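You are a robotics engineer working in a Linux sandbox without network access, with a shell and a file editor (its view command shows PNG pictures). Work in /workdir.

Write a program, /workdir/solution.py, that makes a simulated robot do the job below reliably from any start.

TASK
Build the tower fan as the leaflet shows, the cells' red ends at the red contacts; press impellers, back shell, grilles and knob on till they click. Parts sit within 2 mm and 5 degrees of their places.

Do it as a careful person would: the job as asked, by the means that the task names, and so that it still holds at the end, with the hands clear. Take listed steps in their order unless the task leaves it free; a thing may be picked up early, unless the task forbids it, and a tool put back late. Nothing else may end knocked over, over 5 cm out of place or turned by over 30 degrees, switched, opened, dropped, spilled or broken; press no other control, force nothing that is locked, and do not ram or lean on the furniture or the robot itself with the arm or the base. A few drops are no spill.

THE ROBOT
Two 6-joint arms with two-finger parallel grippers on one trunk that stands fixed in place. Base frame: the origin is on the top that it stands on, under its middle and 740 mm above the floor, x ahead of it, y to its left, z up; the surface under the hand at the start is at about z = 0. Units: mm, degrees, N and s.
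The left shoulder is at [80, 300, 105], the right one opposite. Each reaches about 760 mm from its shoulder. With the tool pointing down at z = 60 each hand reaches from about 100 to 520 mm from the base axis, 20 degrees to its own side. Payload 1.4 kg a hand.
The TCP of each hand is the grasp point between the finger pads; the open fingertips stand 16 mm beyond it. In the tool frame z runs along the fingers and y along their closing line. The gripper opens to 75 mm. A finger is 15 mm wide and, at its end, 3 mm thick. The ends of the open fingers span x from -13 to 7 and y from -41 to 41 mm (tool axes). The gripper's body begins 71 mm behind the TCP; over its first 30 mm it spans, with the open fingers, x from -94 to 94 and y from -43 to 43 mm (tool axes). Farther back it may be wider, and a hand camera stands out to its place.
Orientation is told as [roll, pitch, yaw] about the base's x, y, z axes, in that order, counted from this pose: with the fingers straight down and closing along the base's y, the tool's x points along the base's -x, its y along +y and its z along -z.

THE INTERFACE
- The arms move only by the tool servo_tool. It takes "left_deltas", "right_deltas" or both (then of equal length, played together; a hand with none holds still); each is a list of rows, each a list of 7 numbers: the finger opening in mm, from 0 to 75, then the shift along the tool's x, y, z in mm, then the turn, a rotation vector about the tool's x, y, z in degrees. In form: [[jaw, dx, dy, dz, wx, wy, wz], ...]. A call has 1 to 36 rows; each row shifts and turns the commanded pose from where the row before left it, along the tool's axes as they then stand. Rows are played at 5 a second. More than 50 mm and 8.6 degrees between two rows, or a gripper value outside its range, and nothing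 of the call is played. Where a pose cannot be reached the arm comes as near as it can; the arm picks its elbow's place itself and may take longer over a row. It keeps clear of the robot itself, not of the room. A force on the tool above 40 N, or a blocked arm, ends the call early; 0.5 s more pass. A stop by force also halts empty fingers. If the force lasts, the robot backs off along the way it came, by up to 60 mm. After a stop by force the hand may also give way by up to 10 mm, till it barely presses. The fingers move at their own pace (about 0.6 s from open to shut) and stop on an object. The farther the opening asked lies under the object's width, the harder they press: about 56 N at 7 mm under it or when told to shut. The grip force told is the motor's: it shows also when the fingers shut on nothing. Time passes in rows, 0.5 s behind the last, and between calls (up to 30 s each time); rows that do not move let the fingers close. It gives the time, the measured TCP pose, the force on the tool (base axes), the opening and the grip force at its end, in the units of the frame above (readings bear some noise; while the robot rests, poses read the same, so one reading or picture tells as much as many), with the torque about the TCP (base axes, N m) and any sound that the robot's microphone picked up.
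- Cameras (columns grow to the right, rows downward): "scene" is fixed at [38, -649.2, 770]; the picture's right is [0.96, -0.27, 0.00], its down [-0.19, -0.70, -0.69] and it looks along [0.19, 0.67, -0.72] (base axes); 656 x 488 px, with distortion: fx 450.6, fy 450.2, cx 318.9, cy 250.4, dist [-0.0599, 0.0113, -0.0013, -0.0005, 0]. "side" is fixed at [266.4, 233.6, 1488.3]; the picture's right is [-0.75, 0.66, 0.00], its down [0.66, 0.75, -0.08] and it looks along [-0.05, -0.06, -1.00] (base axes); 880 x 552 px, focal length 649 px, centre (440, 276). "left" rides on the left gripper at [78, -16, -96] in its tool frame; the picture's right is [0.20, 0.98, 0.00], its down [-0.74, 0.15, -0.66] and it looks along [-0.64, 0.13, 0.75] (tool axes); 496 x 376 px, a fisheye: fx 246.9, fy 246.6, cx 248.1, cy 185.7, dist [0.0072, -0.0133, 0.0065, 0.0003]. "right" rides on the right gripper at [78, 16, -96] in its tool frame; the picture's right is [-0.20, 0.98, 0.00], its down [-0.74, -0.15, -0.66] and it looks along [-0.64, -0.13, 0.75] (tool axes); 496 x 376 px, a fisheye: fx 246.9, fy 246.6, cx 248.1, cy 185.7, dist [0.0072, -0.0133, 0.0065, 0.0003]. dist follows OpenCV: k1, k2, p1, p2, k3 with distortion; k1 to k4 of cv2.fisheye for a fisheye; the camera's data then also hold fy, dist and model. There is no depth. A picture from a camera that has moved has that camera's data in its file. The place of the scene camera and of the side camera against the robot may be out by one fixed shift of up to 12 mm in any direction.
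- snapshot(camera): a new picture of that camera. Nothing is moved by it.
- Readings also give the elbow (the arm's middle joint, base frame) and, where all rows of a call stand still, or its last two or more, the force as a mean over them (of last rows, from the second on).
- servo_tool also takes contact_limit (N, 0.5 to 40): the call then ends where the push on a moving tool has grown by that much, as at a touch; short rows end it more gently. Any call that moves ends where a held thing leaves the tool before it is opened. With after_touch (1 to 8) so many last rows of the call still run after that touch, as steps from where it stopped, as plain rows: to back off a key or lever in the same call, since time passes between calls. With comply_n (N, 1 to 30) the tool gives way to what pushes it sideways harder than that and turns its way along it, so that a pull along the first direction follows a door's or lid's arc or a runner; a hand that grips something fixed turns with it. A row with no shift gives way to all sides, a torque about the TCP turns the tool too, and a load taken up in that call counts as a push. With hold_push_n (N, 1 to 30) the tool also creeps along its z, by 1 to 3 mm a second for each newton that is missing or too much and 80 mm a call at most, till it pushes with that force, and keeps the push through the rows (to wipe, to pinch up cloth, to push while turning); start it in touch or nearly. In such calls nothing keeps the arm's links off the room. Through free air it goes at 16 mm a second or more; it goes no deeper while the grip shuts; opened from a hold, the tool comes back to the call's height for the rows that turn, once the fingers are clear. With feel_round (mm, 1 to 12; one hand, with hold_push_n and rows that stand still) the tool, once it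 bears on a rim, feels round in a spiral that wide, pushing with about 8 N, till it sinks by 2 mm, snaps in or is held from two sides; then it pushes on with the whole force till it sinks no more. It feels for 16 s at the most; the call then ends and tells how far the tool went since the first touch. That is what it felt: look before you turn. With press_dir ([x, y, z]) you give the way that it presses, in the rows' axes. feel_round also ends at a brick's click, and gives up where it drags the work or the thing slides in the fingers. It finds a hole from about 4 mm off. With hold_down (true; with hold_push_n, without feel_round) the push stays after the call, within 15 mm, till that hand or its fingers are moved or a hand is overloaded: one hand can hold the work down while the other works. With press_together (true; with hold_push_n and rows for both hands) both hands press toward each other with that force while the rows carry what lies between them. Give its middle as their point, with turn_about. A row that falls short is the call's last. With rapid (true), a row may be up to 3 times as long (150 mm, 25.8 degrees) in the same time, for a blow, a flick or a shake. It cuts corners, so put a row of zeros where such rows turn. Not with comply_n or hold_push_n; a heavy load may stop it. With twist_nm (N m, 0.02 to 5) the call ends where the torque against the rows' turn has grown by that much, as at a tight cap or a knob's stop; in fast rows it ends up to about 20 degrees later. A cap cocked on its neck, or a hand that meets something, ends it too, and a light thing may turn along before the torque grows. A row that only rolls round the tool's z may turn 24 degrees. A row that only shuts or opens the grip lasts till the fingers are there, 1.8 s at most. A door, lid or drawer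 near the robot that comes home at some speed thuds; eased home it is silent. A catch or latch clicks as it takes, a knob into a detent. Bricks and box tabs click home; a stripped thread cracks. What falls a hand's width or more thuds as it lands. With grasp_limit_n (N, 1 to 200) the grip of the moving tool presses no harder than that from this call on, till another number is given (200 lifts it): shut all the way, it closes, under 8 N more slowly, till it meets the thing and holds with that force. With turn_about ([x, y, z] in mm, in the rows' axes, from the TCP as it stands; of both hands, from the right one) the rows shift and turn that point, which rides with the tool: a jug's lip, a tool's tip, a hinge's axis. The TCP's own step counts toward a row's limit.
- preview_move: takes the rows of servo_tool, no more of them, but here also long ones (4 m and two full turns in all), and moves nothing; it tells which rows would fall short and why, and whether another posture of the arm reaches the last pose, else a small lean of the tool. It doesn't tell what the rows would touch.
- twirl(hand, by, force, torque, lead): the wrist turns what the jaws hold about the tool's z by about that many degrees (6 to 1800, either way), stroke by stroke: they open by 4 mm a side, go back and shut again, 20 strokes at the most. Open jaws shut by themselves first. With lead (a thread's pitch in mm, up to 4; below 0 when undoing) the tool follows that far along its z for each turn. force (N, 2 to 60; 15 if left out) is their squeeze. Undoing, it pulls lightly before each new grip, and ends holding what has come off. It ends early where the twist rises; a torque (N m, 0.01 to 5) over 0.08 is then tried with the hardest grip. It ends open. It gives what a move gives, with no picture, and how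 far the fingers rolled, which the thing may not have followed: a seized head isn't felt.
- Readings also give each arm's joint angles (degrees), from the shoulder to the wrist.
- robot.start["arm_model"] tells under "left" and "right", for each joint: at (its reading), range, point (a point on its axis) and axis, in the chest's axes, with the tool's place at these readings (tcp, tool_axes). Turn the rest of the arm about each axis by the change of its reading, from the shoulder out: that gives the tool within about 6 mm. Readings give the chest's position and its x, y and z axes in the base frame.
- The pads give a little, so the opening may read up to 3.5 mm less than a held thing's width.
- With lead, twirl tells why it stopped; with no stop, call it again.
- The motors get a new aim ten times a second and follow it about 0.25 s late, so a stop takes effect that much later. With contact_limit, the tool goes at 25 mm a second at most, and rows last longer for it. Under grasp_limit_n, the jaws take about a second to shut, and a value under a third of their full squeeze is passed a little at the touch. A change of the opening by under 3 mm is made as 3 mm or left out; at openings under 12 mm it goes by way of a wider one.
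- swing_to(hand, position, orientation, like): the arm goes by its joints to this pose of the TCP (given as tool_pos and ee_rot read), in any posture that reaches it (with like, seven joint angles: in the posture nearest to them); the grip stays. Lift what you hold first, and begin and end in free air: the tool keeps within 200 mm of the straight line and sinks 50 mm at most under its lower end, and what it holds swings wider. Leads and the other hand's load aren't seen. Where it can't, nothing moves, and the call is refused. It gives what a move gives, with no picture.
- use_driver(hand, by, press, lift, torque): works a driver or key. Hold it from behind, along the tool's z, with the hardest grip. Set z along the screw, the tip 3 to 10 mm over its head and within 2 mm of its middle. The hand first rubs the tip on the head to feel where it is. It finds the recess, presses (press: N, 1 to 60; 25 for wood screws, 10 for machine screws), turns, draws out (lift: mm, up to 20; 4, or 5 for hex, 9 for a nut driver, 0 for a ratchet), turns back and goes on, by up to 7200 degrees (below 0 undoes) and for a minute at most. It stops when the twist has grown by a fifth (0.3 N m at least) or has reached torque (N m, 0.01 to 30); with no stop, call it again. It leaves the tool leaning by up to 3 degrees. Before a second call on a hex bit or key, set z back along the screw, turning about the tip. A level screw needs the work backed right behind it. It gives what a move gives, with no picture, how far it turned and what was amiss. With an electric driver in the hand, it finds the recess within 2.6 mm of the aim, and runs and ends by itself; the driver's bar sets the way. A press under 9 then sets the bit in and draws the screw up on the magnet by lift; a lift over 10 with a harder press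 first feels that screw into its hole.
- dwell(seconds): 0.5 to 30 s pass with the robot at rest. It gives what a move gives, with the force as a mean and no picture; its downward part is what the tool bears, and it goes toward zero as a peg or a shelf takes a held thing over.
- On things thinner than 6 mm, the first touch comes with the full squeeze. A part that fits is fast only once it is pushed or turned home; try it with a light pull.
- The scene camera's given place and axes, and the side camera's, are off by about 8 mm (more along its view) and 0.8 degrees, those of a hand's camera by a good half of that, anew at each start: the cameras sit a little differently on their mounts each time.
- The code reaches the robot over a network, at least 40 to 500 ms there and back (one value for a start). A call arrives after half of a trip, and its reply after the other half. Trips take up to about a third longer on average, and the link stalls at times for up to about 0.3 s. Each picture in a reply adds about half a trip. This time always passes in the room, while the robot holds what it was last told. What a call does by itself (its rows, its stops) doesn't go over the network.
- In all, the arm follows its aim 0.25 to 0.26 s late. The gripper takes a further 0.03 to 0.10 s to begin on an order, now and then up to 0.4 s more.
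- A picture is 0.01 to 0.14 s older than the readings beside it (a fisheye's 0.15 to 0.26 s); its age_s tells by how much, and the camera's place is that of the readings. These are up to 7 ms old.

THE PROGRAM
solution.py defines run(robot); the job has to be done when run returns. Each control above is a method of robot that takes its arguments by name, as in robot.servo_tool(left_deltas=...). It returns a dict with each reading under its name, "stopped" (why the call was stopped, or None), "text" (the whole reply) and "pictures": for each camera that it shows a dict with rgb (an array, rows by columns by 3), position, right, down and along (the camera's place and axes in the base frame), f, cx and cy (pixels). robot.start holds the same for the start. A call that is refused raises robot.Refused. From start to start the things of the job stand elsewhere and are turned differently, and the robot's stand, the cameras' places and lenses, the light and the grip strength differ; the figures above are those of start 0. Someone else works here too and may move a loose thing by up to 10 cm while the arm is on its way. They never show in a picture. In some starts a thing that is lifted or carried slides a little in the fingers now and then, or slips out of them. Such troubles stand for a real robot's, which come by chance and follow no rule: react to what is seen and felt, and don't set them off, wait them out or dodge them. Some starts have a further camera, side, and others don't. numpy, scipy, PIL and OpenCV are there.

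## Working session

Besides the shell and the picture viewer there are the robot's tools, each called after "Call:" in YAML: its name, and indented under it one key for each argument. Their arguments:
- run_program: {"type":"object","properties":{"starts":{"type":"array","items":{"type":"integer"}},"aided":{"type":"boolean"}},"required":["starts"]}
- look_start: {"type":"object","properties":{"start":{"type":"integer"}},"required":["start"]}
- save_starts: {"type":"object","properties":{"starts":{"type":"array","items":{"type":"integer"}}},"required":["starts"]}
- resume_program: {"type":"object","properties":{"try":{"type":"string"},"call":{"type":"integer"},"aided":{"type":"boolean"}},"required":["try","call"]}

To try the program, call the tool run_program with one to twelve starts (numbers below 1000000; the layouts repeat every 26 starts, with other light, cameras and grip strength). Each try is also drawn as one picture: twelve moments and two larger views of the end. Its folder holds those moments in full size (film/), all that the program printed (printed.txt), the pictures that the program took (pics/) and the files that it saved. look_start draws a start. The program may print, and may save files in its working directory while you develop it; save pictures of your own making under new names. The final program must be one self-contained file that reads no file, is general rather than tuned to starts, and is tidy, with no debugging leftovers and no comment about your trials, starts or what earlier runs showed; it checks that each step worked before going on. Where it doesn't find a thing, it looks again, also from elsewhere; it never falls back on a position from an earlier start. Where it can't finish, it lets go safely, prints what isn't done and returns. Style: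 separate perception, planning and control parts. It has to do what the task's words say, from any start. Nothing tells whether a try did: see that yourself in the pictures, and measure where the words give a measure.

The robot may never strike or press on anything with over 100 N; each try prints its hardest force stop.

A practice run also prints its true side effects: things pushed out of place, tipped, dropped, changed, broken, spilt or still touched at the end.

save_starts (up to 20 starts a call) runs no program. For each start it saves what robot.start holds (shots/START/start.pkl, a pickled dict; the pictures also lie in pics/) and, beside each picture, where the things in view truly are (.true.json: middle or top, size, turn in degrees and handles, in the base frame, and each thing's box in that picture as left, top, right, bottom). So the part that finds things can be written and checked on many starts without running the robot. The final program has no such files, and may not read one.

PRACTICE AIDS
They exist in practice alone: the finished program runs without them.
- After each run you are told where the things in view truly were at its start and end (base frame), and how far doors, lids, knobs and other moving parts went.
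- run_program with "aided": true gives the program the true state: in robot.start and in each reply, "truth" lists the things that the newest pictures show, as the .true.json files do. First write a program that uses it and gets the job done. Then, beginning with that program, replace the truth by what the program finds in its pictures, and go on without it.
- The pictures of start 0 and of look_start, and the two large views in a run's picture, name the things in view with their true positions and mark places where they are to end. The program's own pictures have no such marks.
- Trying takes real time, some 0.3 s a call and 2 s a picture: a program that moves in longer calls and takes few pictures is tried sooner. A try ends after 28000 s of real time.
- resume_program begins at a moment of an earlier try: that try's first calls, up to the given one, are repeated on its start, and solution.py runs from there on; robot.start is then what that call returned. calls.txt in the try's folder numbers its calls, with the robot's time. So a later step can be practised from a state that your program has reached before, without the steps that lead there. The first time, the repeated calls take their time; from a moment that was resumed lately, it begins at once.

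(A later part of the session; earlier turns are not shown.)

View /workdir/v/c.png

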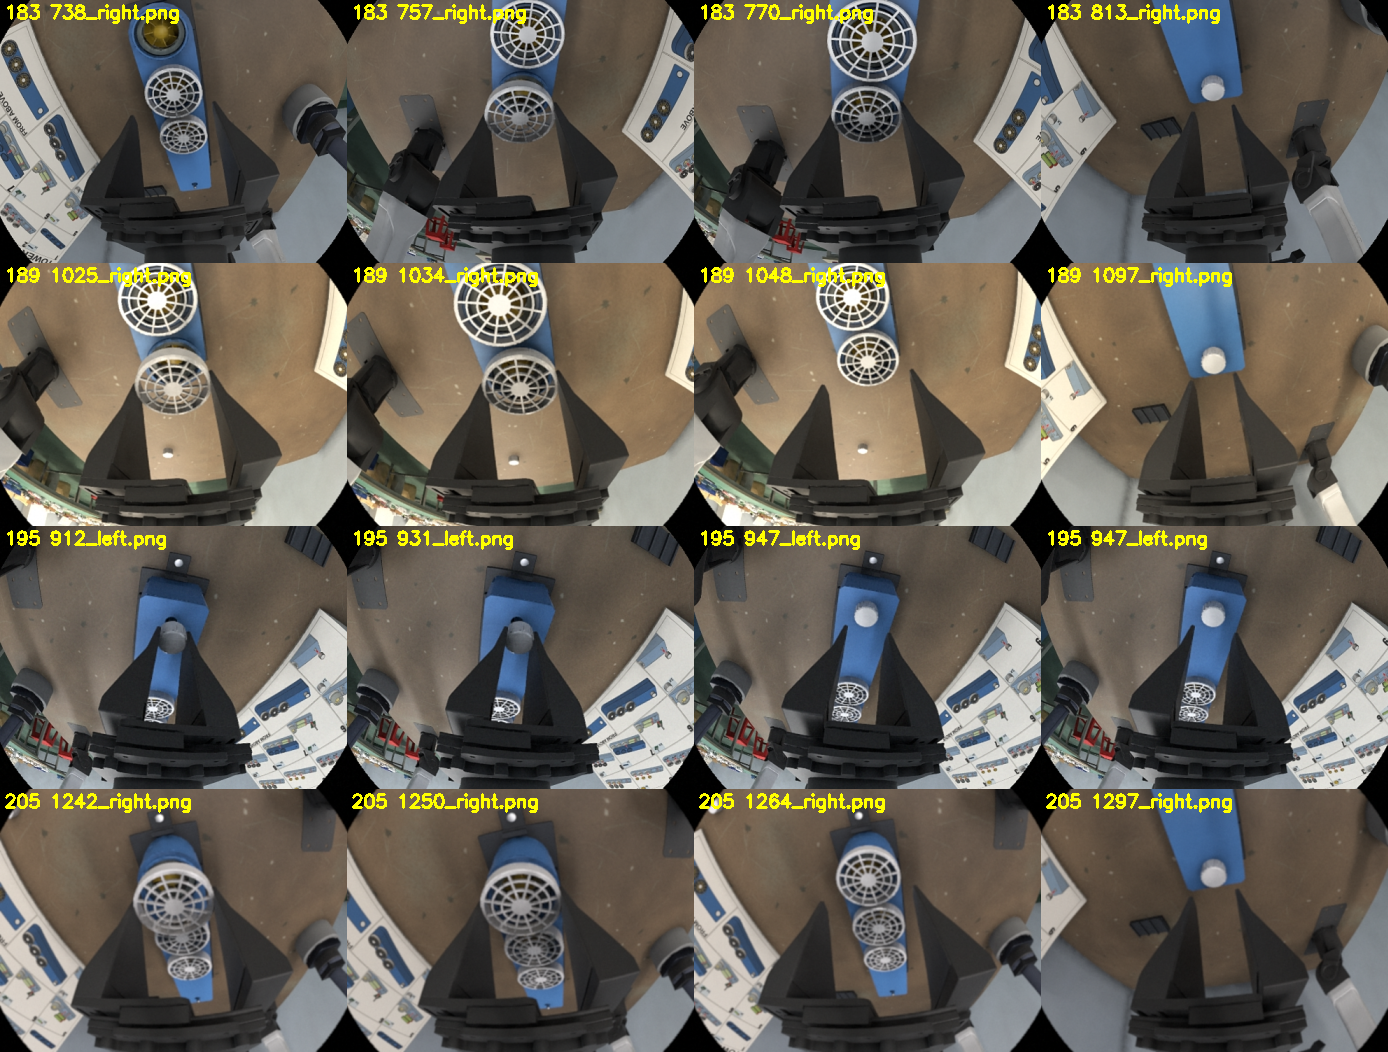

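Call:
run_program:
  starts: [210,211,212,213,214,216,218,220,223,226,228,232]

```text
start 210: the program ran to its end; ended at 1194 s after 870 calls; force stops 0; side effects: none; picture: runs/031_start210/film.png
truly, at the start (base frame, mm): tower fan motor middle [174.0, 50.0, 20.0], turned -50.0 degrees; air duct middle [304.0, -420.0, 13.0], turned 173.0 degrees; tower fan motor middle [149.0, 631.0, 20.0], turned 79.0 degrees; air duct middle [201.0, -216.0, 13.0], turned -153.0 degrees; tower fan motor middle [410.0, 333.0, 20.0], turned 58.0 degrees; air duct middle [150.0, -104.0, 13.0], turned 72.0 degrees; red-tipped cell middle [329.0, 352.0, 9.0], turned 118.0 degrees; red-tipped cell middle [409.0, 479.0, 9.0], turned 92.0 degrees; control board middle [134.0, -25.0, 26.0], turned 114.0 degrees; impeller middle [154.0, 227.0, 7.0], turned -84.0 degrees; impeller middle [618.0, 383.0, 7.0], turned 93.0 degrees; impeller middle [238.0, 436.0, 7.0], turned 39.0 degrees; tower fan back shell middle [434.0, 83.0, 21.0], turned -91.0 degrees; speed knob middle [508.0, -176.0, 8.0], turned -63.0 degrees; inlet grille middle [424.0, -206.0, 6.0], turned -173.0 degrees; inlet grille middle [334.0, -134.0, 6.0], turned 85.0 degrees
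truly, at the end (base frame, mm): tower fan motor middle [280.0, -13.0, 29.0], turned -80.0 degrees; air duct middle [280.0, 49.0, 50.0], turned -81.0 degrees; tower fan motor middle [280.0, 111.0, 29.0], turned 5.0 degrees; air duct middle [279.0, -13.0, 50.0], turned -63.0 degrees; tower fan motor middle [280.0, 49.0, 29.0], turned -31.0 degrees; air duct middle [280.0, 111.0, 50.0], turned 58.0 degrees; red-tipped cell middle [264.0, 184.0, 30.0], turned -90.0 degrees; red-tipped cell middle [295.0, 184.0, 30.0], turned -90.0 degrees; control board middle [280.0, 242.0, 48.0], turned 90.0 degrees; impeller middle [280.0, 49.0, 49.0], turned -174.0 degrees; impeller middle [280.0, 111.0, 49.0], turned -22.0 degrees; impeller middle [280.0, -13.0, 49.0], turned -97.0 degrees; tower fan back shell middle [280.0, 111.0, 47.0], turned -90.0 degrees; speed knob middle [280.0, 242.0, 72.0], turned -123.0 degrees; inlet grille middle [280.0, 111.0, 70.0], turned -98.0 degrees; inlet grille middle [280.0, 49.0, 70.0], turned 145.0 degrees
Trying again: the left arm was stopped: stopped in row 9 (left hand): the held thing left the tool; the commanded pose is now the measured one.
Trying again: the back shell has slid in the fingers.
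The fan is built.

start 211: the program ran to its end; ended at 1256 s after 950 calls; force stops 0; side effects: none; picture: runs/031_start211/film.png
truly, at the start (base frame, mm): tower fan motor middle [48.0, 150.0, 20.0], turned 131.0 degrees; air duct middle [185.0, -264.0, 13.0], turned 166.0 degrees; tower fan motor middle [299.0, 629.0, 20.0], turned 114.0 degrees; air duct middle [168.0, 109.0, 13.0], turned 104.0 degrees; tower fan motor middle [196.0, 311.0, 20.0], turned -153.0 degrees; air duct middle [352.0, -317.0, 13.0], turned 76.0 degrees; red-tipped cell middle [345.0, 325.0, 9.0], turned -173.0 degrees; red-tipped cell middle [413.0, 447.0, 9.0], turned 69.0 degrees; control board middle [448.0, -192.0, 26.0], turned -139.0 degrees; impeller middle [478.0, 191.0, 7.0], turned 178.0 degrees; impeller middle [546.0, 420.0, 7.0], turned 83.0 degrees; impeller middle [331.0, 525.0, 7.0], turned -122.0 degrees; tower fan back shell middle [394.0, 112.0, 21.0], turned -83.0 degrees; speed knob middle [265.0, -206.0, 8.0], turned 86.0 degrees; inlet grille middle [355.0, -120.0, 6.0], turned -64.0 degrees; inlet grille middle [160.0, -174.0, 6.0], turned -57.0 degrees
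truly, at the end (base frame, mm): tower fan motor middle [279.0, 48.0, 29.0], turned 175.0 degrees; air duct middle [280.0, 48.0, 50.0], turned 154.0 degrees; tower fan motor middle [280.0, 110.0, 29.0], turned 23.0 degrees; air duct middle [280.0, 110.0, 50.0], turned 74.0 degrees; tower fan motor middle [279.0, -15.0, 29.0], turned 73.0 degrees; air duct middle [279.0, -15.0, 50.0], turned 169.0 degrees; red-tipped cell middle [264.0, 183.0, 30.0], turned -90.0 degrees; control board middle [280.0, 240.0, 48.0], turned 90.0 degrees; impeller middle [279.0, 48.0, 49.0], turned 88.0 degrees; impeller middle [279.0, -15.0, 49.0], turned -22.0 degrees; impeller middle [280.0, 110.0, 49.0], turned 114.0 degrees; tower fan back shell middle [279.0, 109.0, 47.0], turned -90.0 degrees; speed knob middle [280.0, 240.0, 72.0], turned 116.0 degrees; inlet grille middle [280.0, 48.0, 70.0], turned -4.0 degrees; inlet grille middle [279.0, 110.0, 70.0], turned -164.0 degrees; inlet grille middle [280.0, -14.0, 70.0], turned -17.0 degrees
The fan is built.

start 212: the program ran to its end; ended at 1075 s after 781 calls; force stops 0; side effects: none; picture: runs/031_start212/film.png
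truly, at the start (base frame, mm): tower fan motor middle [346.0, 276.0, 20.0], turned 103.0 degrees; air duct middle [157.0, -93.0, 13.0], turned 115.0 degrees; tower fan motor middle [147.0, 2.0, 20.0], turned -156.0 degrees; air duct middle [359.0, -209.0, 13.0], turned -24.0 degrees; tower fan motor middle [235.0, 409.0, 20.0], turned -20.0 degrees; air duct middle [535.0, -349.0, 13.0], turned 174.0 degrees; red-tipped cell middle [439.0, 278.0, 17.0], turned -99.0 degrees; red-tipped cell middle [340.0, 406.0, 9.0], turned 8.0 degrees; control board middle [106.0, -177.0, 26.0], turned 38.0 degrees; impeller middle [467.0, 83.0, 7.0], turned 54.0 degrees; impeller middle [117.0, 194.0, 7.0], turned -54.0 degrees; impeller middle [312.0, 353.0, 7.0], turned 15.0 degrees; tower fan back shell middle [377.0, 18.0, 21.0], turned -88.0 degrees; speed knob middle [462.0, -298.0, 8.0], turned -167.0 degrees; inlet grille middle [410.0, -507.0, 6.0], turned 62.0 degrees; inlet grille middle [268.0, -252.0, 6.0], turned 157.0 degrees
truly, at the end (base frame, mm): tower fan motor middle [280.0, -51.0, 29.0], turned 13.0 degrees; air duct middle [280.0, 11.0, 50.0], turned 101.0 degrees; tower fan motor middle [280.0, -113.0, 29.0], turned -141.0 degrees; air duct middle [281.0, -113.0, 50.0], turned 51.0 degrees; tower fan motor middle [280.0, 11.0, 29.0], turned -140.0 degrees; air duct middle [281.0, -51.0, 50.0], turned -96.0 degrees; red-tipped cell middle [296.0, 84.0, 30.0], turned -90.0 degrees; red-tipped cell middle [265.0, 84.0, 30.0], turned -91.0 degrees; control board middle [280.0, 142.0, 48.0], turned 90.0 degrees; impeller middle [280.0, -51.0, 49.0], turned 56.0 degrees; impeller middle [280.0, -113.0, 49.0], turned 7.0 degrees; impeller middle [280.0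, 11.0, 49.0], turned -136.0 degrees; tower fan back shell middle [280.0, 11.0, 47.0], turned -90.0 degrees; speed knob middle [280.0, 142.0, 72.0], turned -60.0 degrees; inlet grille middle [280.0, 12.0, 70.0], turned -178.0 degrees; inlet grille middle [281.0, -50.0, 70.0], turned -129.0 degrees
Trying again: there is less room round the duct than it seemed.
The fan is built.

start 213: the program ran to its end; ended at 1206 s after 804 calls; force stops 0; side effects: none; picture: runs/031_start213/film.png
truly, at the start (base frame, mm): tower fan motor middle [226.0, 393.0, 20.0], turned 70.0 degrees; air duct middle [266.0, -328.0, 13.0], turned 91.0 degrees; tower fan motor middle [501.0, 497.0, 20.0], turned -62.0 degrees; air duct middle [239.0, -132.0, 13.0], turned -3.0 degrees; tower fan motor middle [352.0, 537.0, 20.0], turned -57.0 degrees; air duct middle [148.0, -53.0, 13.0], turned 117.0 degrees; red-tipped cell middle [336.0, 396.0, 17.0], turned -111.0 degrees; red-tipped cell middle [377.0, 380.0, 17.0], turned -111.0 degrees; control board middle [465.0, 97.0, 26.0], turned -106.0 degrees; impeller middle [302.0, 311.0, 7.0], turned 58.0 degrees; impeller middle [444.0, 366.0, 7.0], turned 4.0 degrees; impeller middle [160.0, 488.0, 7.0], turned -104.0 degrees; tower fan back shell middle [383.0, 126.0, 21.0], turned -88.0 degrees; speed knob middle [118.0, -190.0, 8.0], turned 52.0 degrees; inlet grille middle [162.0, 135.0, 6.0], turned -173.0 degrees; inlet grille middle [444.0, -96.0, 6.0], turned 29.0 degrees
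truly, at the end (base frame, mm): tower fan motor middle [279.0, 49.0, 29.0], turned -64.0 degrees; air duct middle [279.0, -12.0, 50.0], turned -164.0 degrees; tower fan motor middle [279.0, 112.0, 29.0], turned 87.0 degrees; air duct middle [279.0, 112.0, 50.0], turned 56.0 degrees; tower fan motor middle [279.0, -12.0, 29.0], turned 167.0 degrees; air duct middle [279.0, 49.0, 50.0], turned 103.0 degrees; red-tipped cell middle [264.0, 185.0, 30.0], turned -90.0 degrees; red-tipped cell middle [295.0, 185.0, 30.0], turned -90.0 degrees; control board middle [280.0, 242.0, 48.0], turned 90.0 degrees; impeller middle [279.0, 112.0, 49.0], turned -92.0 degrees; impeller middle [279.0, 49.0, 49.0], turned -113.0 degrees; impeller middle [279.0, -12.0, 49.0], turned 116.0 degrees; tower fan back shell middle [280.0, 111.0, 47.0], turned -90.0 degrees; speed knob middle [280.0, 242.0, 72.0], turned 95.0 degrees; inlet grille middle [280.0, 112.0, 70.0], turned -172.0 degrees; inlet grille middle [280.0, 50.0, 70.0], turned 88.0 degrees
The fan is built.

start 214: the program ran to its end; ended at 1879 s after 1178 calls; force stops 0; side effects: none; picture: runs/031_start214/film.png
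truly, at the start (base frame, mm): tower fan motor middle [333.0, 62.0, 20.0], turned 174.0 degrees; air duct middle [116.0, -451.0, 13.0], turned -26.0 degrees; tower fan motor middle [307.0, 214.0, 20.0], turned -40.0 degrees; air duct middle [159.0, -162.0, 13.0], turned -143.0 degrees; tower fan motor middle [486.0, 211.0, 20.0], turned -95.0 degrees; air duct middle [170.0, -268.0, 13.0], turned 110.0 degrees; red-tipped cell middle [453.0, 117.0, 9.0], turned 17.0 degrees; red-tipped cell middle [561.0, 87.0, 9.0], turned 64.0 degrees; control board middle [334.0, -554.0, 26.0], turned -149.0 degrees; impeller middle [204.0, 49.0, 7.0], turned 106.0 degrees; impeller middle [169.0, 110.0, 7.0], turned 80.0 degrees; impeller middle [44.0, 152.0, 7.0], turned -144.0 degrees; tower fan back shell middle [381.0, -154.0, 21.0], turned -93.0 degrees; speed knob middle [450.0, -112.0, 8.0], turned 109.0 degrees; inlet grille middle [528.0, -480.0, 6.0], turned -106.0 degrees; inlet grille middle [455.0, -385.0, 6.0], turned 23.0 degrees
truly, at the end (base frame, mm): tower fan motor middle [280.0, -188.0, 29.0], turned -65.0 degrees; air duct middle [280.0, -312.0, 50.0], turned -104.0 degrees; tower fan motor middle [280.0, -251.0, 29.0], turned -84.0 degrees; air duct middle [280.0, -251.0, 50.0], turned -82.0 degrees; tower fan motor middle [280.0, -313.0, 29.0], turned 161.0 degrees; air duct middle [280.0, -189.0, 50.0], turned -41.0 degrees; red-tipped cell middle [265.0, -115.0, 30.0], turned -90.0 degrees; red-tipped cell middle [295.0, -116.0, 30.0], turned -90.0 degrees; control board middle [280.0, -57.0, 48.0], turned -90.0 degrees; impeller middle [280.0, -313.0, 49.0], turned -69.0 degrees; impeller middle [280.0, -251.0, 49.0], turned 96.0 degrees;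 tower fan back shell middle [280.0, -189.0, 47.0], turned -90.0 degrees; speed knob middle [280.0, -57.0, 72.0], turned 139.0 degrees; inlet grille middle [280.0, -250.0, 70.0], turned -1.0 degrees; inlet grille middle [280.0, -312.0, 70.0], turned 8.0 degrees; inlet grille middle [280.0, -188.0, 70.0], turned 161.0 degrees
Trying again: the impeller does not go in.
Trying again: the left hand does not get down to its place.
Trying again: the left hand does not get down to its place.
Trying again: the left hand does not get down to its place.
The fan is built.

start 216: the program ran to its end; ended at 1354 s after 987 calls; force stops 0; side effects: none; picture: runs/031_start216/film.png
truly, at the start (base frame, mm): tower fan motor middle [46.0, 123.0, 20.0], turned -24.0 degrees; air duct middle [127.0, -160.0, 13.0], turned -166.0 degrees; tower fan motor middle [178.0, 154.0, 20.0], turned -121.0 degrees; air duct middle [244.0, -335.0, 13.0], turned -69.0 degrees; tower fan motor middle [271.0, 340.0, 20.0], turned 31.0 degrees; air duct middle [449.0, -236.0, 13.0], turned 15.0 degrees; red-tipped cell middle [404.0, 188.0, 9.0], turned 26.0 degrees; red-tipped cell middle [541.0, 317.0, 9.0], turned -2.0 degrees; control board middle [462.0, 42.0, 26.0], turned -171.0 degrees; impeller middle [307.0, 233.0, 7.0], turned -161.0 degrees; impeller middle [351.0, 299.0, 7.0], turned 159.0 degrees; impeller middle [370.0, 397.0, 7.0], turned 30.0 degrees; tower fan back shell middle [384.0, -15.0, 21.0], turned -88.0 degrees; speed knob middle [277.0, -255.0, 8.0], turned -16.0 degrees; inlet grille middle [146.0, -64.0, 6.0], turned 139.0 degrees; inlet grille middle [518.0, -386.0, 6.0], turned -33.0 degrees
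truly, at the end (base frame, mm): tower fan motor middle [279.0, -112.0, 29.0], turned -129.0 degrees; air duct middle [279.0, -112.0, 50.0], turned -107.0 degrees; tower fan motor middle [280.0, -50.0, 29.0], turned -17.0 degrees; air duct middle [280.0, -50.0, 50.0], turned 51.0 degrees; tower fan motor middle [280.0, 11.0, 29.0], turned -75.0 degrees; air duct middle [280.0, 11.0, 50.0], turned 87.0 degrees; red-tipped cell middle [294.0, 85.0, 30.0], turned -90.0 degrees; red-tipped cell middle [264.0, 84.0, 30.0], turned -90.0 degrees; control board middle [280.0, 142.0, 48.0], turned 90.0 degrees; impeller middle [279.0, -112.0, 49.0], turned 123.0 degrees; impeller middle [280.0, -50.0, 49.0], turned 68.0 degrees; impeller middle [280.0, 11.0, 49.0], turned -75.0 degrees; tower fan back shell middle [279.0, 11.0, 47.0], turned -90.0 degrees; speed knob middle [280.0, 142.0, 72.0], turned 74.0 degrees; inlet grille middle [279.0, 11.0, 70.0], turned 154.0 degrees; inlet grille middle [279.0, -113.0, 70.0], turned 117.0 degrees
The fan is built.

start 218: the program ran to its end; ended at 1179 s after 845 calls; force stops 0; side effects: none; picture: runs/031_start218/film.png
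truly, at the start (base frame, mm): tower fan motor middle [340.0, 672.0, 20.0], turned 3.0 degrees; air duct middle [152.0, 197.0, 13.0], turned -156.0 degrees; tower fan motor middle [205.0, 515.0, 20.0], turned 25.0 degrees; air duct middle [248.0, -128.0, 13.0], turned -68.0 degrees; tower fan motor middle [128.0, 613.0, 20.0], turned 31.0 degrees; air duct middle [108.0, -155.0, 13.0], turned 68.0 degrees; red-tipped cell middle [307.0, 548.0, 17.0], turned -85.0 degrees; red-tipped cell middle [558.0, 530.0, 9.0], turned -168.0 degrees; control board middle [342.0, -84.0, 26.0], turned 3.0 degrees; impeller middle [368.0, 450.0, 7.0], turned -37.0 degrees; impeller middle [436.0, 550.0, 7.0], turned -119.0 degrees; impeller middle [403.0, 696.0, 7.0], turned -82.0 degrees; tower fan back shell middle [403.0, 161.0, 21.0], turned -94.0 degrees; speed knob middle [244.0, -220.0, 8.0], turned 109.0 degrees; inlet grille middle [428.0, -161.0, 6.0], turned 173.0 degrees; inlet grille middle [140.0, 36.0, 6.0], turned -143.0 degrees
truly, at the end (base frame, mm): tower fan motor middle [279.0, 212.0, 29.0], turned 137.0 degrees; air duct middle [279.0, 150.0, 50.0], turned 130.0 degrees; tower fan motor middle [279.0, 150.0, 29.0], turned -126.0 degrees; air duct middle [279.0, 212.0, 50.0], turned -173.0 degrees; tower fan motor middle [279.0, 88.0, 29.0], turned -134.0 degrees; air duct middle [279.0, 88.0, 50.0], turned -21.0 degrees; red-tipped cell middle [263.0, 285.0, 30.0], turned -90.0 degrees; red-tipped cell middle [606.0, 447.0, 9.0], turned -166.0 degrees; control board middle [342.0, -84.0, 26.0], turned 3.0 degrees; impeller middle [279.0, 150.0, 49.0], turned -158.0 degrees; impeller middle [279.0, 88.0, 49.0], turned 120.0 degrees; impeller middle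 [279.0, 212.0, 49.0], turned 142.0 degrees; tower fan back shell middle [403.0, 161.0, 21.0], turned -94.0 degrees; speed knob middle [244.0, -220.0, 8.0], turned 109.0 degrees; inlet grille middle [428.0, -161.0, 6.0], turned 173.0 degrees; inlet grille middle [140.0, 36.0, 6.0], turned -143.0 degrees
Trying again: the cell is not where it was.
Trying again: no arm can take the cell where it seems to lie.
Trying again: the left hand does not get down to its place.
Trying again: the left hand does not get down to its place.
Trying again: the left hand does not get down to its place.
Trying again: the left hand has come down on something.
Trying again: the left hand does not get down to its place.
Trying again: the left hand does not get down to its place.
Trying again: the left hand does not get down to its place.
Trying again: the left hand does not get down to its place.
Trying again: there is less room round the cell than it seemed.
Trying again: no arm can take the cell where it seems to lie.
Trying again: there is less room round the cell than it seemed.
Trying again: the left hand does not get down to its place.
Trying again: the left hand has come down on something.
Trying again: the left hand does not get down to its place.
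Not done, as the cell could not be built in. Still to be built in: cell, board, back shell, grille, knob.

start 220: the program ran to its end; ended at 1182 s after 837 calls; force stops 0; side effects: none; picture: runs/031_start220/film.png
truly, at the start (base frame, mm): tower fan motor middle [145.0, -51.0, 20.0], turned 17.0 degrees; air duct middle [126.0, -441.0, 13.0], turned 9.0 degrees; tower fan motor middle [213.0, 275.0, 20.0], turned 101.0 degrees; air duct middle [476.0, -474.0, 13.0], turned 18.0 degrees; tower fan motor middle [170.0, 421.0, 20.0], turned -15.0 degrees; air duct middle [307.0, -387.0, 13.0], turned 9.0 degrees; red-tipped cell middle [450.0, 143.0, 17.0], turned -100.0 degrees; red-tipped cell middle [537.0, 225.0, 9.0], turned 106.0 degrees; control board middle [335.0, -296.0, 26.0], turned 143.0 degrees; impeller middle [250.0, 201.0, 7.0], turned -72.0 degrees; impeller middle [367.0, 269.0, 7.0], turned 7.0 degrees; impeller middle [444.0, 376.0, 7.0], turned -67.0 degrees; tower fan back shell middle [387.0, -95.0, 21.0], turned -92.0 degrees; speed knob middle [471.0, -56.0, 8.0], turned 75.0 degrees; inlet grille middle [115.0, -183.0, 6.0], turned -98.0 degrees; inlet grille middle [244.0, -549.0, 6.0], turned 84.0 degrees
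truly, at the end (base frame, mm): tower fan motor middle [280.0, -213.0, 29.0], turned 31.0 degrees; air duct middle [280.0, -151.0, 50.0], turned -171.0 degrees; tower fan motor middle [280.0, -151.0, 29.0], turned 10.0 degrees; air duct middle [280.0, -213.0, 50.0], turned -147.0 degrees; tower fan motor middle [280.0, -89.0, 29.0], turned 179.0 degrees; air duct middle [280.0, -89.0, 50.0], turned 114.0 degrees; red-tipped cell middle [265.0, -16.0, 30.0], turned -90.0 degrees; red-tipped cell middle [295.0, -16.0, 30.0], turned -90.0 degrees; control board middle [280.0, 42.0, 48.0], turned -90.0 degrees; impeller middle [280.0, -213.0, 49.0], turned -42.0 degrees; impeller middle [280.0, -151.0, 49.0], turned -10.0 degrees; impeller middle [280.0, -89.0, 49.0], turned -171.0 degrees; tower fan back shell middle [280.0, -89.0, 47.0], turned -90.0 degrees; speed knob middle [280.0, 42.0, 72.0], turned 104.0 degrees; inlet grille middle [280.0, -213.0, 70.0], turned -23.0 degrees; inlet grille middle [280.0, -151.0, 70.0], turned -126.0 degrees
The fan is built.

start 223: the program ran to its end; ended at 1275 s after 950 calls; force stops 0; side effects: none; picture: runs/031_start223/film.png
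truly, at the start (base frame, mm): tower fan motor middle [190.0, 243.0, 20.0], turned 110.0 degrees; air duct middle [400.0, -268.0, 13.0], turned 91.0 degrees; tower fan motor middle [239.0, 532.0, 20.0], turned 95.0 degrees; air duct middle [416.0, -161.0, 13.0], turned -157.0 degrees; tower fan motor middle [175.0, 327.0, 20.0], turned 84.0 degrees; air duct middle [177.0, -345.0, 13.0], turned 15.0 degrees; red-tipped cell middle [346.0, 331.0, 9.0], turned -36.0 degrees; red-tipped cell middle [428.0, 352.0, 9.0], turned 128.0 degrees; control board middle [176.0, -101.0, 26.0], turned 176.0 degrees; impeller middle [146.0, 90.0, 7.0], turned 26.0 degrees; impeller middle [632.0, 257.0, 7.0], turned -77.0 degrees; impeller middle [300.0, 464.0, 7.0], turned -77.0 degrees; tower fan back shell middle [412.0, 54.0, 21.0], turned 92.0 degrees; speed knob middle [321.0, -457.0, 8.0], turned -99.0 degrees; inlet grille middle [197.0, -466.0, 6.0], turned -180.0 degrees; inlet grille middle [309.0, -340.0, 6.0], turned -148.0 degrees
truly, at the end (base frame, mm): tower fan motor middle [280.0, -51.0, 29.0], turned 5.0 degrees; air duct middle [281.0, 11.0, 50.0], turned -176.0 degrees; tower fan motor middle [280.0, 11.0, 29.0], turned 5.0 degrees; air duct middle [280.0, -51.0, 50.0], turned -81.0 degrees; tower fan motor middle [280.0, -112.0, 29.0], turned -36.0 degrees; air duct middle [280.0, -112.0, 50.0], turned 166.0 degrees; red-tipped cell middle [265.0, 85.0, 30.0], turned -90.0 degrees; red-tipped cell middle [295.0, 84.0, 30.0], turned -90.0 degrees; control board middle [280.0, 142.0, 48.0], turned -90.0 degrees; impeller middle [280.0, -51.0, 49.0], turned 42.0 degrees; impeller middle [280.0, -112.0, 49.0], turned 177.0 degrees; impeller middle [280.0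, 11.0, 49.0], turned 154.0 degrees; tower fan back shell middle [280.0, 11.0, 47.0], turned -90.0 degrees; speed knob middle [280.0, 142.0, 72.0], turned -11.0 degrees; inlet grille middle [280.0, -113.0, 70.0], turned -44.0 degrees; inlet grille middle [280.0, -51.0, 70.0], turned -44.0 degrees
Trying again: the fingers do not shut on the impeller.
Trying again: the impeller is not where it was.
Trying again: there is less room round the cell than it seemed.
Trying again: the grille is not where it was.
The fan is built.

start 226: the program ran to its end; ended at 1467 s after 871 calls; force stops 0; side effects: none; picture: runs/031_start226/film.png
truly, at the start (base frame, mm): tower fan motor middle [158.0, 663.0, 20.0], turned 104.0 degrees; air duct middle [428.0, -284.0, 13.0], turned -1.0 degrees; tower fan motor middle [138.0, 575.0, 20.0], turned -56.0 degrees; air duct middle [250.0, -66.0, 13.0], turned -84.0 degrees; tower fan motor middle [85.0, 429.0, 20.0], turned -109.0 degrees; air duct middle [141.0, -91.0, 13.0], turned 60.0 degrees; red-tipped cell middle [329.0, 482.0, 9.0], turned 150.0 degrees; red-tipped cell middle [425.0, 590.0, 9.0], turned 50.0 degrees; control board middle [356.0, -141.0, 26.0], turned 37.0 degrees; impeller middle [462.0, 366.0, 7.0], turned -110.0 degrees; impeller middle [172.0, 413.0, 7.0], turned -104.0 degrees; impeller middle [337.0, 734.0, 7.0], turned -17.0 degrees; tower fan back shell middle [377.0, 192.0, 21.0], turned -86.0 degrees; speed knob middle [179.0, -226.0, 8.0], turned 52.0 degrees; inlet grille middle [607.0, -63.0, 6.0], turned 118.0 degrees; inlet grille middle [328.0, -56.0, 6.0], turned 1.0 degrees
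truly, at the end (base frame, mm): tower fan motor middle [280.0, 87.0, 29.0], turned -62.0 degrees; air duct middle [279.0, 87.0, 50.0], turned 84.0 degrees; tower fan motor middle [279.0, 211.0, 29.0], turned 152.0 degrees; air duct middle [279.0, 149.0, 50.0], turned -112.0 degrees; tower fan motor middle [280.0, 149.0, 29.0], turned 55.0 degrees; air duct middle [279.0, 211.0, 50.0], turned 30.0 degrees; red-tipped cell middle [295.0, 285.0, 30.0], turned -90.0 degrees; red-tipped cell middle [264.0, 284.0, 30.0], turned -91.0 degrees; control board middle [280.0, 342.0, 48.0], turned 90.0 degrees; impeller middle [279.0, 211.0, 49.0], turned 83.0 degrees; impeller middle [280.0, 87.0, 49.0], turned 91.0 degrees; impeller middle [280.0, 149.0, 49.0], turned 177.0 degrees; tower fan back shell middle [279.0, 211.0, 47.0], turned -90.0 degrees; speed knob middle [280.0, 342.0, 72.0], turned -58.0 degrees; inlet grille middle [279.0, 211.0, 70.0], turned 103.0 degrees; inlet grille middle [279.0, 149.0, 70.0], turned 1.0 degrees
Trying again: the motor is not where it was.
The fan is built.

start 228: the program ran to its end; ended at 1226 s after 808 calls; force stops 0; side effects: none; picture: runs/031_start228/film.png
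truly, at the start (base frame, mm): tower fan motor middle [465.0, 19.0, 20.0], turned 13.0 degrees; air duct middle [308.0, -302.0, 13.0], turned 16.0 degrees; tower fan motor middle [314.0, 450.0, 20.0], turned -137.0 degrees; air duct middle [187.0, -70.0, 13.0], turned -52.0 degrees; tower fan motor middle [252.0, 365.0, 20.0], turned 13.0 degrees; air duct middle [198.0, -423.0, 13.0], turned -55.0 degrees; red-tipped cell middle [319.0, 245.0, 9.0], turned -53.0 degrees; red-tipped cell middle [422.0, 409.0, 9.0], turned 142.0 degrees; control board middle [346.0, -511.0, 26.0], turned 151.0 degrees; impeller middle [95.0, -9.0, 7.0], turned 63.0 degrees; impeller middle [184.0, 229.0, 7.0], turned -66.0 degrees; impeller middle [112.0, 544.0, 7.0], turned 70.0 degrees; tower fan back shell middle [390.0, 10.0, 21.0], turned -90.0 degrees; speed knob middle [414.0, -353.0, 8.0], turned 7.0 degrees; inlet grille middle [398.0, -223.0, 6.0], turned 77.0 degrees; inlet grille middle [196.0, -221.0, 6.0], turned 48.0 degrees
truly, at the end (base frame, mm): tower fan motor middle [279.0, -113.0, 29.0], turned -63.0 degrees; air duct middle [279.0, -51.0, 50.0], turned 105.0 degrees; tower fan motor middle [279.0, -51.0, 29.0], turned 103.0 degrees; air duct middle [280.0, 11.0, 50.0], turned -51.0 degrees; tower fan motor middle [280.0, 11.0, 29.0], turned -91.0 degrees; air duct middle [279.0, -113.0, 50.0], turned 94.0 degrees; red-tipped cell middle [264.0, 84.0, 30.0], turned -90.0 degrees; red-tipped cell middle [296.0, 84.0, 30.0], turned -90.0 degrees; control board middle [280.0, 142.0, 48.0], turned -90.0 degrees; impeller middle [279.0, -113.0, 49.0], turned 117.0 degrees; impeller middle [280.0, 11.0, 49.0], turned -169.0 degrees; impeller middle [279.0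, -51.0, 49.0], turned 11.0 degrees; tower fan back shell middle [280.0, 10.0, 47.0], turned -90.0 degrees; speed knob middle [280.0, 142.0, 72.0], turned 81.0 degrees; inlet grille middle [280.0, 11.0, 70.0], turned 152.0 degrees; inlet grille middle [279.0, -113.0, 70.0], turned 137.0 degrees
The fan is built.

start 232: the program ran to its end; ended at 1185 s after 895 calls; force stops 0; side effects: none; picture: runs/031_start232/film.png
truly, at the start (base frame, mm): tower fan motor middle [181.0, 566.0, 20.0], turned 108.0 degrees; air duct middle [306.0, -311.0, 13.0], turned -6.0 degrees; tower fan motor middle [153.0, 264.0, 20.0], turned -96.0 degrees; air duct middle [495.0, -196.0, 13.0], turned 98.0 degrees; tower fan motor middle [458.0, 384.0, 20.0], turned -47.0 degrees; air duct middle [221.0, -191.0, 13.0], turned 35.0 degrees; red-tipped cell middle [301.0, 371.0, 17.0], turned -95.0 degrees; red-tipped cell middle [344.0, 367.0, 17.0], turned -95.0 degrees; control board middle [450.0, -117.0, 26.0], turned 39.0 degrees; impeller middle [472.0, 235.0, 7.0], turned -123.0 degrees; impeller middle [141.0, 415.0, 7.0], turned 157.0 degrees; impeller middle [313.0, 464.0, 7.0], turned 125.0 degrees; tower fan back shell middle [392.0, 140.0, 21.0], turned -87.0 degrees; speed knob middle [403.0, -50.0, 8.0], turned -51.0 degrees; inlet grille middle [336.0, -120.0, 6.0], turned 25.0 degrees; inlet grille middle [154.0, -21.0, 6.0], turned 44.0 degrees
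truly, at the end (base frame, mm): tower fan motor middle [280.0, -15.0, 29.0], turned -58.0 degrees; air duct middle [280.0, 48.0, 50.0], turned 83.0 degrees; tower fan motor middle [279.0, 110.0, 29.0], turned -155.0 degrees; air duct middle [280.0, 110.0, 50.0], turned 172.0 degrees; tower fan motor middle [279.0, 48.0, 29.0], turned -153.0 degrees; air duct middle [280.0, -14.0, 50.0], turned 97.0 degrees; red-tipped cell middle [295.0, 183.0, 30.0], turned -90.0 degrees; red-tipped cell middle [264.0, 183.0, 30.0], turned -91.0 degrees; control board middle [280.0, 241.0, 48.0], turned -90.0 degrees; impeller middle [279.0, 110.0, 49.0], turned -121.0 degrees; impeller middle [279.0, 48.0, 49.0], turned 66.0 degrees; impeller middle [280.0, -15.0, 49.0], turned 5.0 degrees; tower fan back shell middle [280.0, 109.0, 47.0], turned -90.0 degrees; speed knob middle [280.0, 241.0, 72.0], turned 10.0 degrees; inlet grille middle [280.0, -14.0, 70.0], turned 85.0 degrees; inlet grille middle [280.0, 110.0, 70.0], turned 29.0 degrees
Trying again: the left hand does not get down to its place.
Trying again: the left hand has come down on something.
The fan is built.
```

```bash
cd /workdir; ls runs/031_start218/pics | tail -90 | grep png | tr '\n' ' '; cat runs/031_start218/pics/$(ls runs/031_start218/pics | grep json | tail -1); tail -5 runs/031_start218/calls.txt; cat src/l_grasp.py
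```

```text
445_left.png 454_right.png 457_right.png 464_right.png 470_right.png 475_right.png 481_right.png 483_right.png 488_right.png 493_right.png 501_left.png 504_left.png 521_left.png 525_left.png 528_left.png 536_left.png 542_left.png 547_left.png 551_left.png 557_left.png 562_left.png 565_left.png 592_left.png 595_left.png 622_left.png 625_left.png 652_left.png 655_left.png 677_left.png 680_left.png 708_left.png 711_left.png 737_left.png 740_left.png 766_left.png 769_left.png 796_left.png 803_left.png 807_left.png 813_left.png 816_left.png 844_left.png 847_left.png 868_left.png 871_left.png {"position": [476.8, 425.9, 66.4], "right": [-0.3058, 0.8481, -0.4326], "down": [-0.015, 0.45, 0.8929], "along": [0.952, 0.2795, -0.1249], "f": 246.9, "cx": 248.1, "cy": 185.7, "fy": 246.6, "dist": [0.0072, -0.0133, 0.0065, 0.0003], "model": "fisheye", "age_s": 0.175}841 1171.8 s preview_move
842 1173.6 s servo_tool
843 1174.4 s swing_to
844 1174.5 s preview_move
845 1179.1 s servo_tool
# ======================================================= planning: grasps and seats

@dataclass(frozen=True)
class Handling:
    """How a kind of part is held and built in."""
    height: float                                       # of the fingertips over the part's underside
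    width: float                                        # that the gripper reads when it holds the part
    across: tuple                                       # the hand's yaws against the part; none if any will do
    seat: float                                         # height of its underside in the front shell's frame
    clear: float                                        # this far over its seat it is clear of everything
    entries: tuple                                      # at these heights over it close fits begin
    slack: float                                        # how far off it may be aimed there
    release: float                                      # the fingers have room to open by this much in the shell
    clicks: bool
    mouth: float = 0.0                                  # height of those fits over its underside


HANDLING = {
    MOTOR: Handling(20, 48.7, (), -15.1, 19.5, (15.1,), 0.8, 11, False),
    IMPELLER: Handling(5, 33.0, (), 16.4, 12, (7,), 0.8, 11, True),
    DUCT: Handling(10.5, 47.0, (), 11.3, 24, (5.5,), 0.8, 11, False),
    CELL: Handling(5.5, 16.4, (0, 180), -4.1, 17, (12.5,), 0.6, 5.5, False),
    BOARD: Handling(7.5, 12.8, (0, 90, 180, 270), -3.0, 16.7, (7.2,), 0.5, 6, False),
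    BACK: Handling(17, 59.6, (0, 180), 0.8, 54, (13, 5), 0.6, 11, True, COLLAR_FOOT),
    GRILLE: Handling(4.3, 56.6, (), 40, 15, (3,), 0.8, 11, True),
    KNOB: Handling(5, 20.5, (), 40, 14, (9,), 0.6, 11, True),
}
SEATS = {MOTOR: [(x, 0) for x in WELLS], IMPELLER: [(x, 0) for x in WELLS], DUCT: [(x, 0) for x in WELLS],
         CELL: [(-73.5, -15.5), (-73.5, 15.5)], BOARD: [(BOARD_X, 0)], BACK: [(0, 0)],
         GRILLE: [(x, 0) for x in WELLS], KNOB: [(BOARD_X, 0)]}
FINGERTIP = np.array([-1.5, 0, 15.2])
HOVER = 55.0                                            # the hand looks at a part from this far over its grasp
APPROACH = 20.0                                         # and comes straight down to it from this far
SEAT_LEANS, TABLE_LEANS = (0, 8, 16), range(-32, 41, 8)
CELL_LENGTH = 63.0                                      # as the gripper reads it
EASY = 4.0                                              # a grasp of less ease is worth a detour


@dataclass(frozen=True)
class Grasp:
    """A way for an arm to hold a kind of part."""
    rig: Rig
    kind: Kind
    yaw: float                                          # of the hand against the part
    lean: float                                         # of the fingers, about their closing line
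    roll: float = 0.0                                   # of the hand round a cell's axis
    shift: tuple = (0, 0)                               # of the hand from the part's middle
    ease: float = 0.0

    @property
    def rolled(self):
        return CELL_AXIS @ flat(0, 0, 0, self.roll) @ inv(CELL_AXIS)

    @property
    def width(self):
        return CELL_LENGTH if self.kind is CELL and self.yaw % 180 else HANDLING[self.kind].width

    @property
    def opening(self):
        return min(75.0, self.width + 20 - 0.5 * abs(self.roll))

    def tool(self, frame):
        """The tool's pose on a part that lies at a frame."""
        height = HANDLING[self.kind].height + 4 * abs(math.sin(self.lean * RAD)) + 0.05 * abs(self.roll)
        tips = frame @ self.rolled @ flat(0, 0, height, self.yaw) @ flat(*self.shift)
        return tips @ DOWN @ pose(turn=(0, -self.lean, 0)) @ pose(-FINGERTIP)

    def placing(self, held, frame):
        """The tool's pose that brings a part to a frame; held is the part's true pose in the tool's frame."""
        turn = yaw_of(inv(frame @ self.rolled) @ self.tool(frame) @ held)
        if HANDLING[self.kind].across:
            turn = self.kind.period * round(turn / self.kind.period)
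        return frame @ self.rolled @ flat(0, 0, 0, turn) @ inv(held)

    def off_middle(self):
        """The grasp shifted in each way that the fingers allow."""
        aside = 3 if self.opening - self.width > 15 else 0
        return [replace(self, shift=(x, y)) for x in (-5, 5) for y in {-aside, aside}]


@dataclass(frozen=True)
class Plan:
    """To take a part and bring it to a frame: its seat or, on the way there, a place on the table."""
    ease: float
    part: Part
    take: Grasp
    put: Grasp
    frame: np.ndarray
    seated: bool


def grasp_frame(kind, frame):
    """The frame that the grasps of a part on the table are counted in."""
    return frame if HANDLING[kind].across else unturned(frame)


def rated(space, grasp, tool, rise, hover, hand):
    """The grasp with its ease, for a tool that comes from hover mm over a pose, the last rise mm straight down.

    It counts less if it is like one that did not work.
    """
    rig = grasp.rig
    postures = [reach(rig, tool), reach(rig, raised(tool, rise))]
    if any(angles is None for angles in postures):
        return None
    margin, room = min(12, *(joint_margin(angles - rig.offset) for angles in postures)), 15
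    for angles in postures + [stance(rig, raised(tool, hover))]:
        room = -99 if angles is None else min(room, space.room(angles, hand))
        if room < -12:
            return None
    ease = min(room, 4 * room) + 0.5 * margin - 0.02 * abs(postures[0][5]) - 20 * space.world.blame(rig, tool)
    oddness = 0.3 * max(grasp.lean, -1.5 * grasp.lean) + 0.4 * (abs(grasp.roll) + norm(grasp.shift))
    return replace(grasp, ease=ease - oddness - 5 * (grasp.width == CELL_LENGTH))


def all_grasps(rig, kind, leans):
    return [Grasp(rig, kind, yaw, lean) for yaw in HANDLING[kind].across or range(0, 360, 15) for lean in leans]


def rated_on_table(space, grasp, frame):
    """The grasp with its ease. On a tilted part, the hand has to be fairly upright and its closing line level."""
    tool = grasp.tool(frame)
    if tilt_of(frame) > 1 and (tilt_of(tool @ DOWN) > 33 or abs(tool[2, 1]) > 0.25):
        return None
    return rated(space, grasp, tool, APPROACH, HOVER, hand_balls(grasp.rig.side, grasp.opening))


def table_grasps(world, rigs, part, frame, leans, off_middle=False):
    """The ways to take a part from a frame on the table, or to put it there.

    A cell on the bare table may also be held with the hand rolled round it, or by its ends.
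    """
    found = []
    for rig in (rig for rig in rigs if norm(frame[:2, 3] - foot_of(rig)) < 720):
        space, grasps = Space(world, rig, part), all_grasps(rig, part.kind, leans)
        if part.kind is CELL and frame[2, 3] == 0:
            grasps += ([replace(grasp, roll=roll) for grasp in grasps for roll in (-20, -10, 10, 20)]
                       + [replace(grasp, yaw=grasp.yaw + 90) for grasp in grasps])
        if off_middle and frame[2, 3] == 0:
            grasps += [shifted for grasp in grasps if not grasp.roll for shifted in grasp.off_middle()]
        found += [rated_on_table(space, grasp, frame) for grasp in grasps]
    return list(filter(None, found))


def seat_grasps(world, rigs, kind, seat):
    """The ways to hold a part while it is built in. The fingers have most room at the shell's sides."""
    found, rise = [], HANDLING[kind].clear + 4
    for rig in rigs:
        space = Space(world, rig)
        for grasp in all_grasps(rig, kind, SEAT_LEANS):
            off_line = abs(wrap(grasp.yaw, 180))
            if off_line <= (30 if kind is GRILLE else 90):
                grasp = rated(space, grasp, grasp.tool(world.shell @ seat), rise, rise + 8, hand_balls(rig.side, None))
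                found += [replace(grasp, ease=grasp.ease - 0.06 * off_line)] if grasp else []
    return found


def free_seats(world, kind):
    seats = [flat(x, y, HANDLING[kind].seat) for x, y in SEATS[kind]]
    return [seat for seat in seats
            if not any(part.kind is kind and norm((part.pose - seat)[:2, 3]) < 10 for part in world.built)]


def best_of(plans):
    return max(filter(None, plans), key=lambda plan: plan.ease, default=None)


def jointly(*eases):
    return 0.8 * min(eases) + 0.2 * max(eases)


def pair_up(part, takes, puts, frame, seated):
    """The best plan from a way to take a part and a way to put it that hold it alike, or None."""
    period = part.kind.period if HANDLING[part.kind].across else 15
    return best_of(Plan(jointly(take.ease, put.ease), part, take, put, frame, seated) for take in takes for put in puts
                   if take.rig is put.rig and take.lean == put.lean and wrap(take.yaw - put.yaw, period) == 0)


def free_places(world, part):
    """Level frames on the bare table where a part would have room."""
    posts, bare = np.vstack([world.posts(part), FIXTURES]), distance_from(~world.table)
    frames = []
    for yaw in range(0, round(part.kind.period), 15) if HANDLING[part.kind].across else [0]:
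        spots = MAP[::2, ::2][(bare[::2, ::2] > 24) & (abs(MAP[::2, ::2] - (300, 0, 0)) < (185, 480, 1)).all(2)]
        bodies = np.array(bodies_at(part.kind.bodies, flat(0, 0, 0, yaw)))
        middles = spots[:, None, :2] + bodies[:, :2]
        gaps = (norm(middles[:, :, None] - posts[:, :2]) - posts[:, 2]).min(2) - bodies[:, 2]
        edges = bare[map_index(middles)] - bodies[:, 2]
        rooms = np.minimum(gaps.min(1), edges.min(1) + 12)
        frames += [(min(room, 35), flat(*spot, yaw)) for spot, room in zip(spots, rooms) if room > 16]
    return frames


def plan_detour(world, rigs, part, seat, puts):
    """A plan to put a part down at a place from where an arm can build it in, or None."""
    def best_few(grasps):
        top = max((grasp.ease for grasp in grasps), default=0)
        return [grasp for grasp in grasps if grasp.ease > top - 8]

    def promise(place):
        room, frame = place
        first, second = (min(norm(frame[:2, 3] - foot_of(rig)) for rig in arms) for arms in (takers, builders))
        return room - 0.25 * max(0, first - 400) - 0.25 * max(0, second - 350) - 0.2 * max(0, 200 - min(first, second))

    takes = best_few(table_grasps(world, rigs, part, grasp_frame(part.kind, part.pose), TABLE_LEANS, True))
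    puts = best_few(puts)
    if not takes or not puts:
        return None
    takers, builders = ({grasp.rig for grasp in grasps} for grasps in (takes, puts))
    tried, plans = [], []
    for _, frame in sorted(free_places(world, part), key=promise, reverse=True):
        if any(norm(frame[:2, 3] - other[:2, 3]) + abs(wrap(yaw_of(frame) - yaw_of(other))) < 40 for other in tried):
            continue
        tried.append(frame)
        there = table_grasps(world, rigs, part, frame, {grasp.lean for grasp in takes + puts})
        first, second = pair_up(part, takes, there, frame, False), pair_up(part, there, puts, seat, True)
        if first and second:
            plans.append(replace(first, ease=min(first.ease, second.ease) - 5))
        if len(plans) >= 5 or len(tried) >= 150:
            break
    return best_of(plans)


def plan_next(world, rigs, kind):
    """A plan that brings a loose part of a kind nearer to a free seat, or None.

    The parts are shared out among the seats so that as few as can be need a detour. One that lies askew always does.
    """
    parts, seats = world.of_kind(kind), free_seats(world, kind)
    takes = [[] if part.askew else table_grasps(world, rigs, part, grasp_frame(kind, part.pose), SEAT_LEANS)
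             for part in parts]
    puts = [seat_grasps(world, rigs, kind, seat) for seat in seats]
    direct = {(p, s): pair_up(parts[p], takes[p], puts[s], seats[s], True)
              for p in range(len(parts)) for s in range(len(seats))}
    easy = {pair: plan for pair, plan in direct.items() if plan and plan.ease > EASY}
    shares = [[easy[p, s] for s, p in enumerate(order) if (p, s) in easy]
              for order in itertools.permutations(range(max(len(parts), len(seats))), len(seats))]
    share = max(shares, key=lambda plans: sum(10 + plan.ease for plan in plans))
    if share:
        return share[0]
    return best_of([*direct.values()] + [plan_detour(world, rigs, part, seats[0], puts[0]) for part in parts])
```

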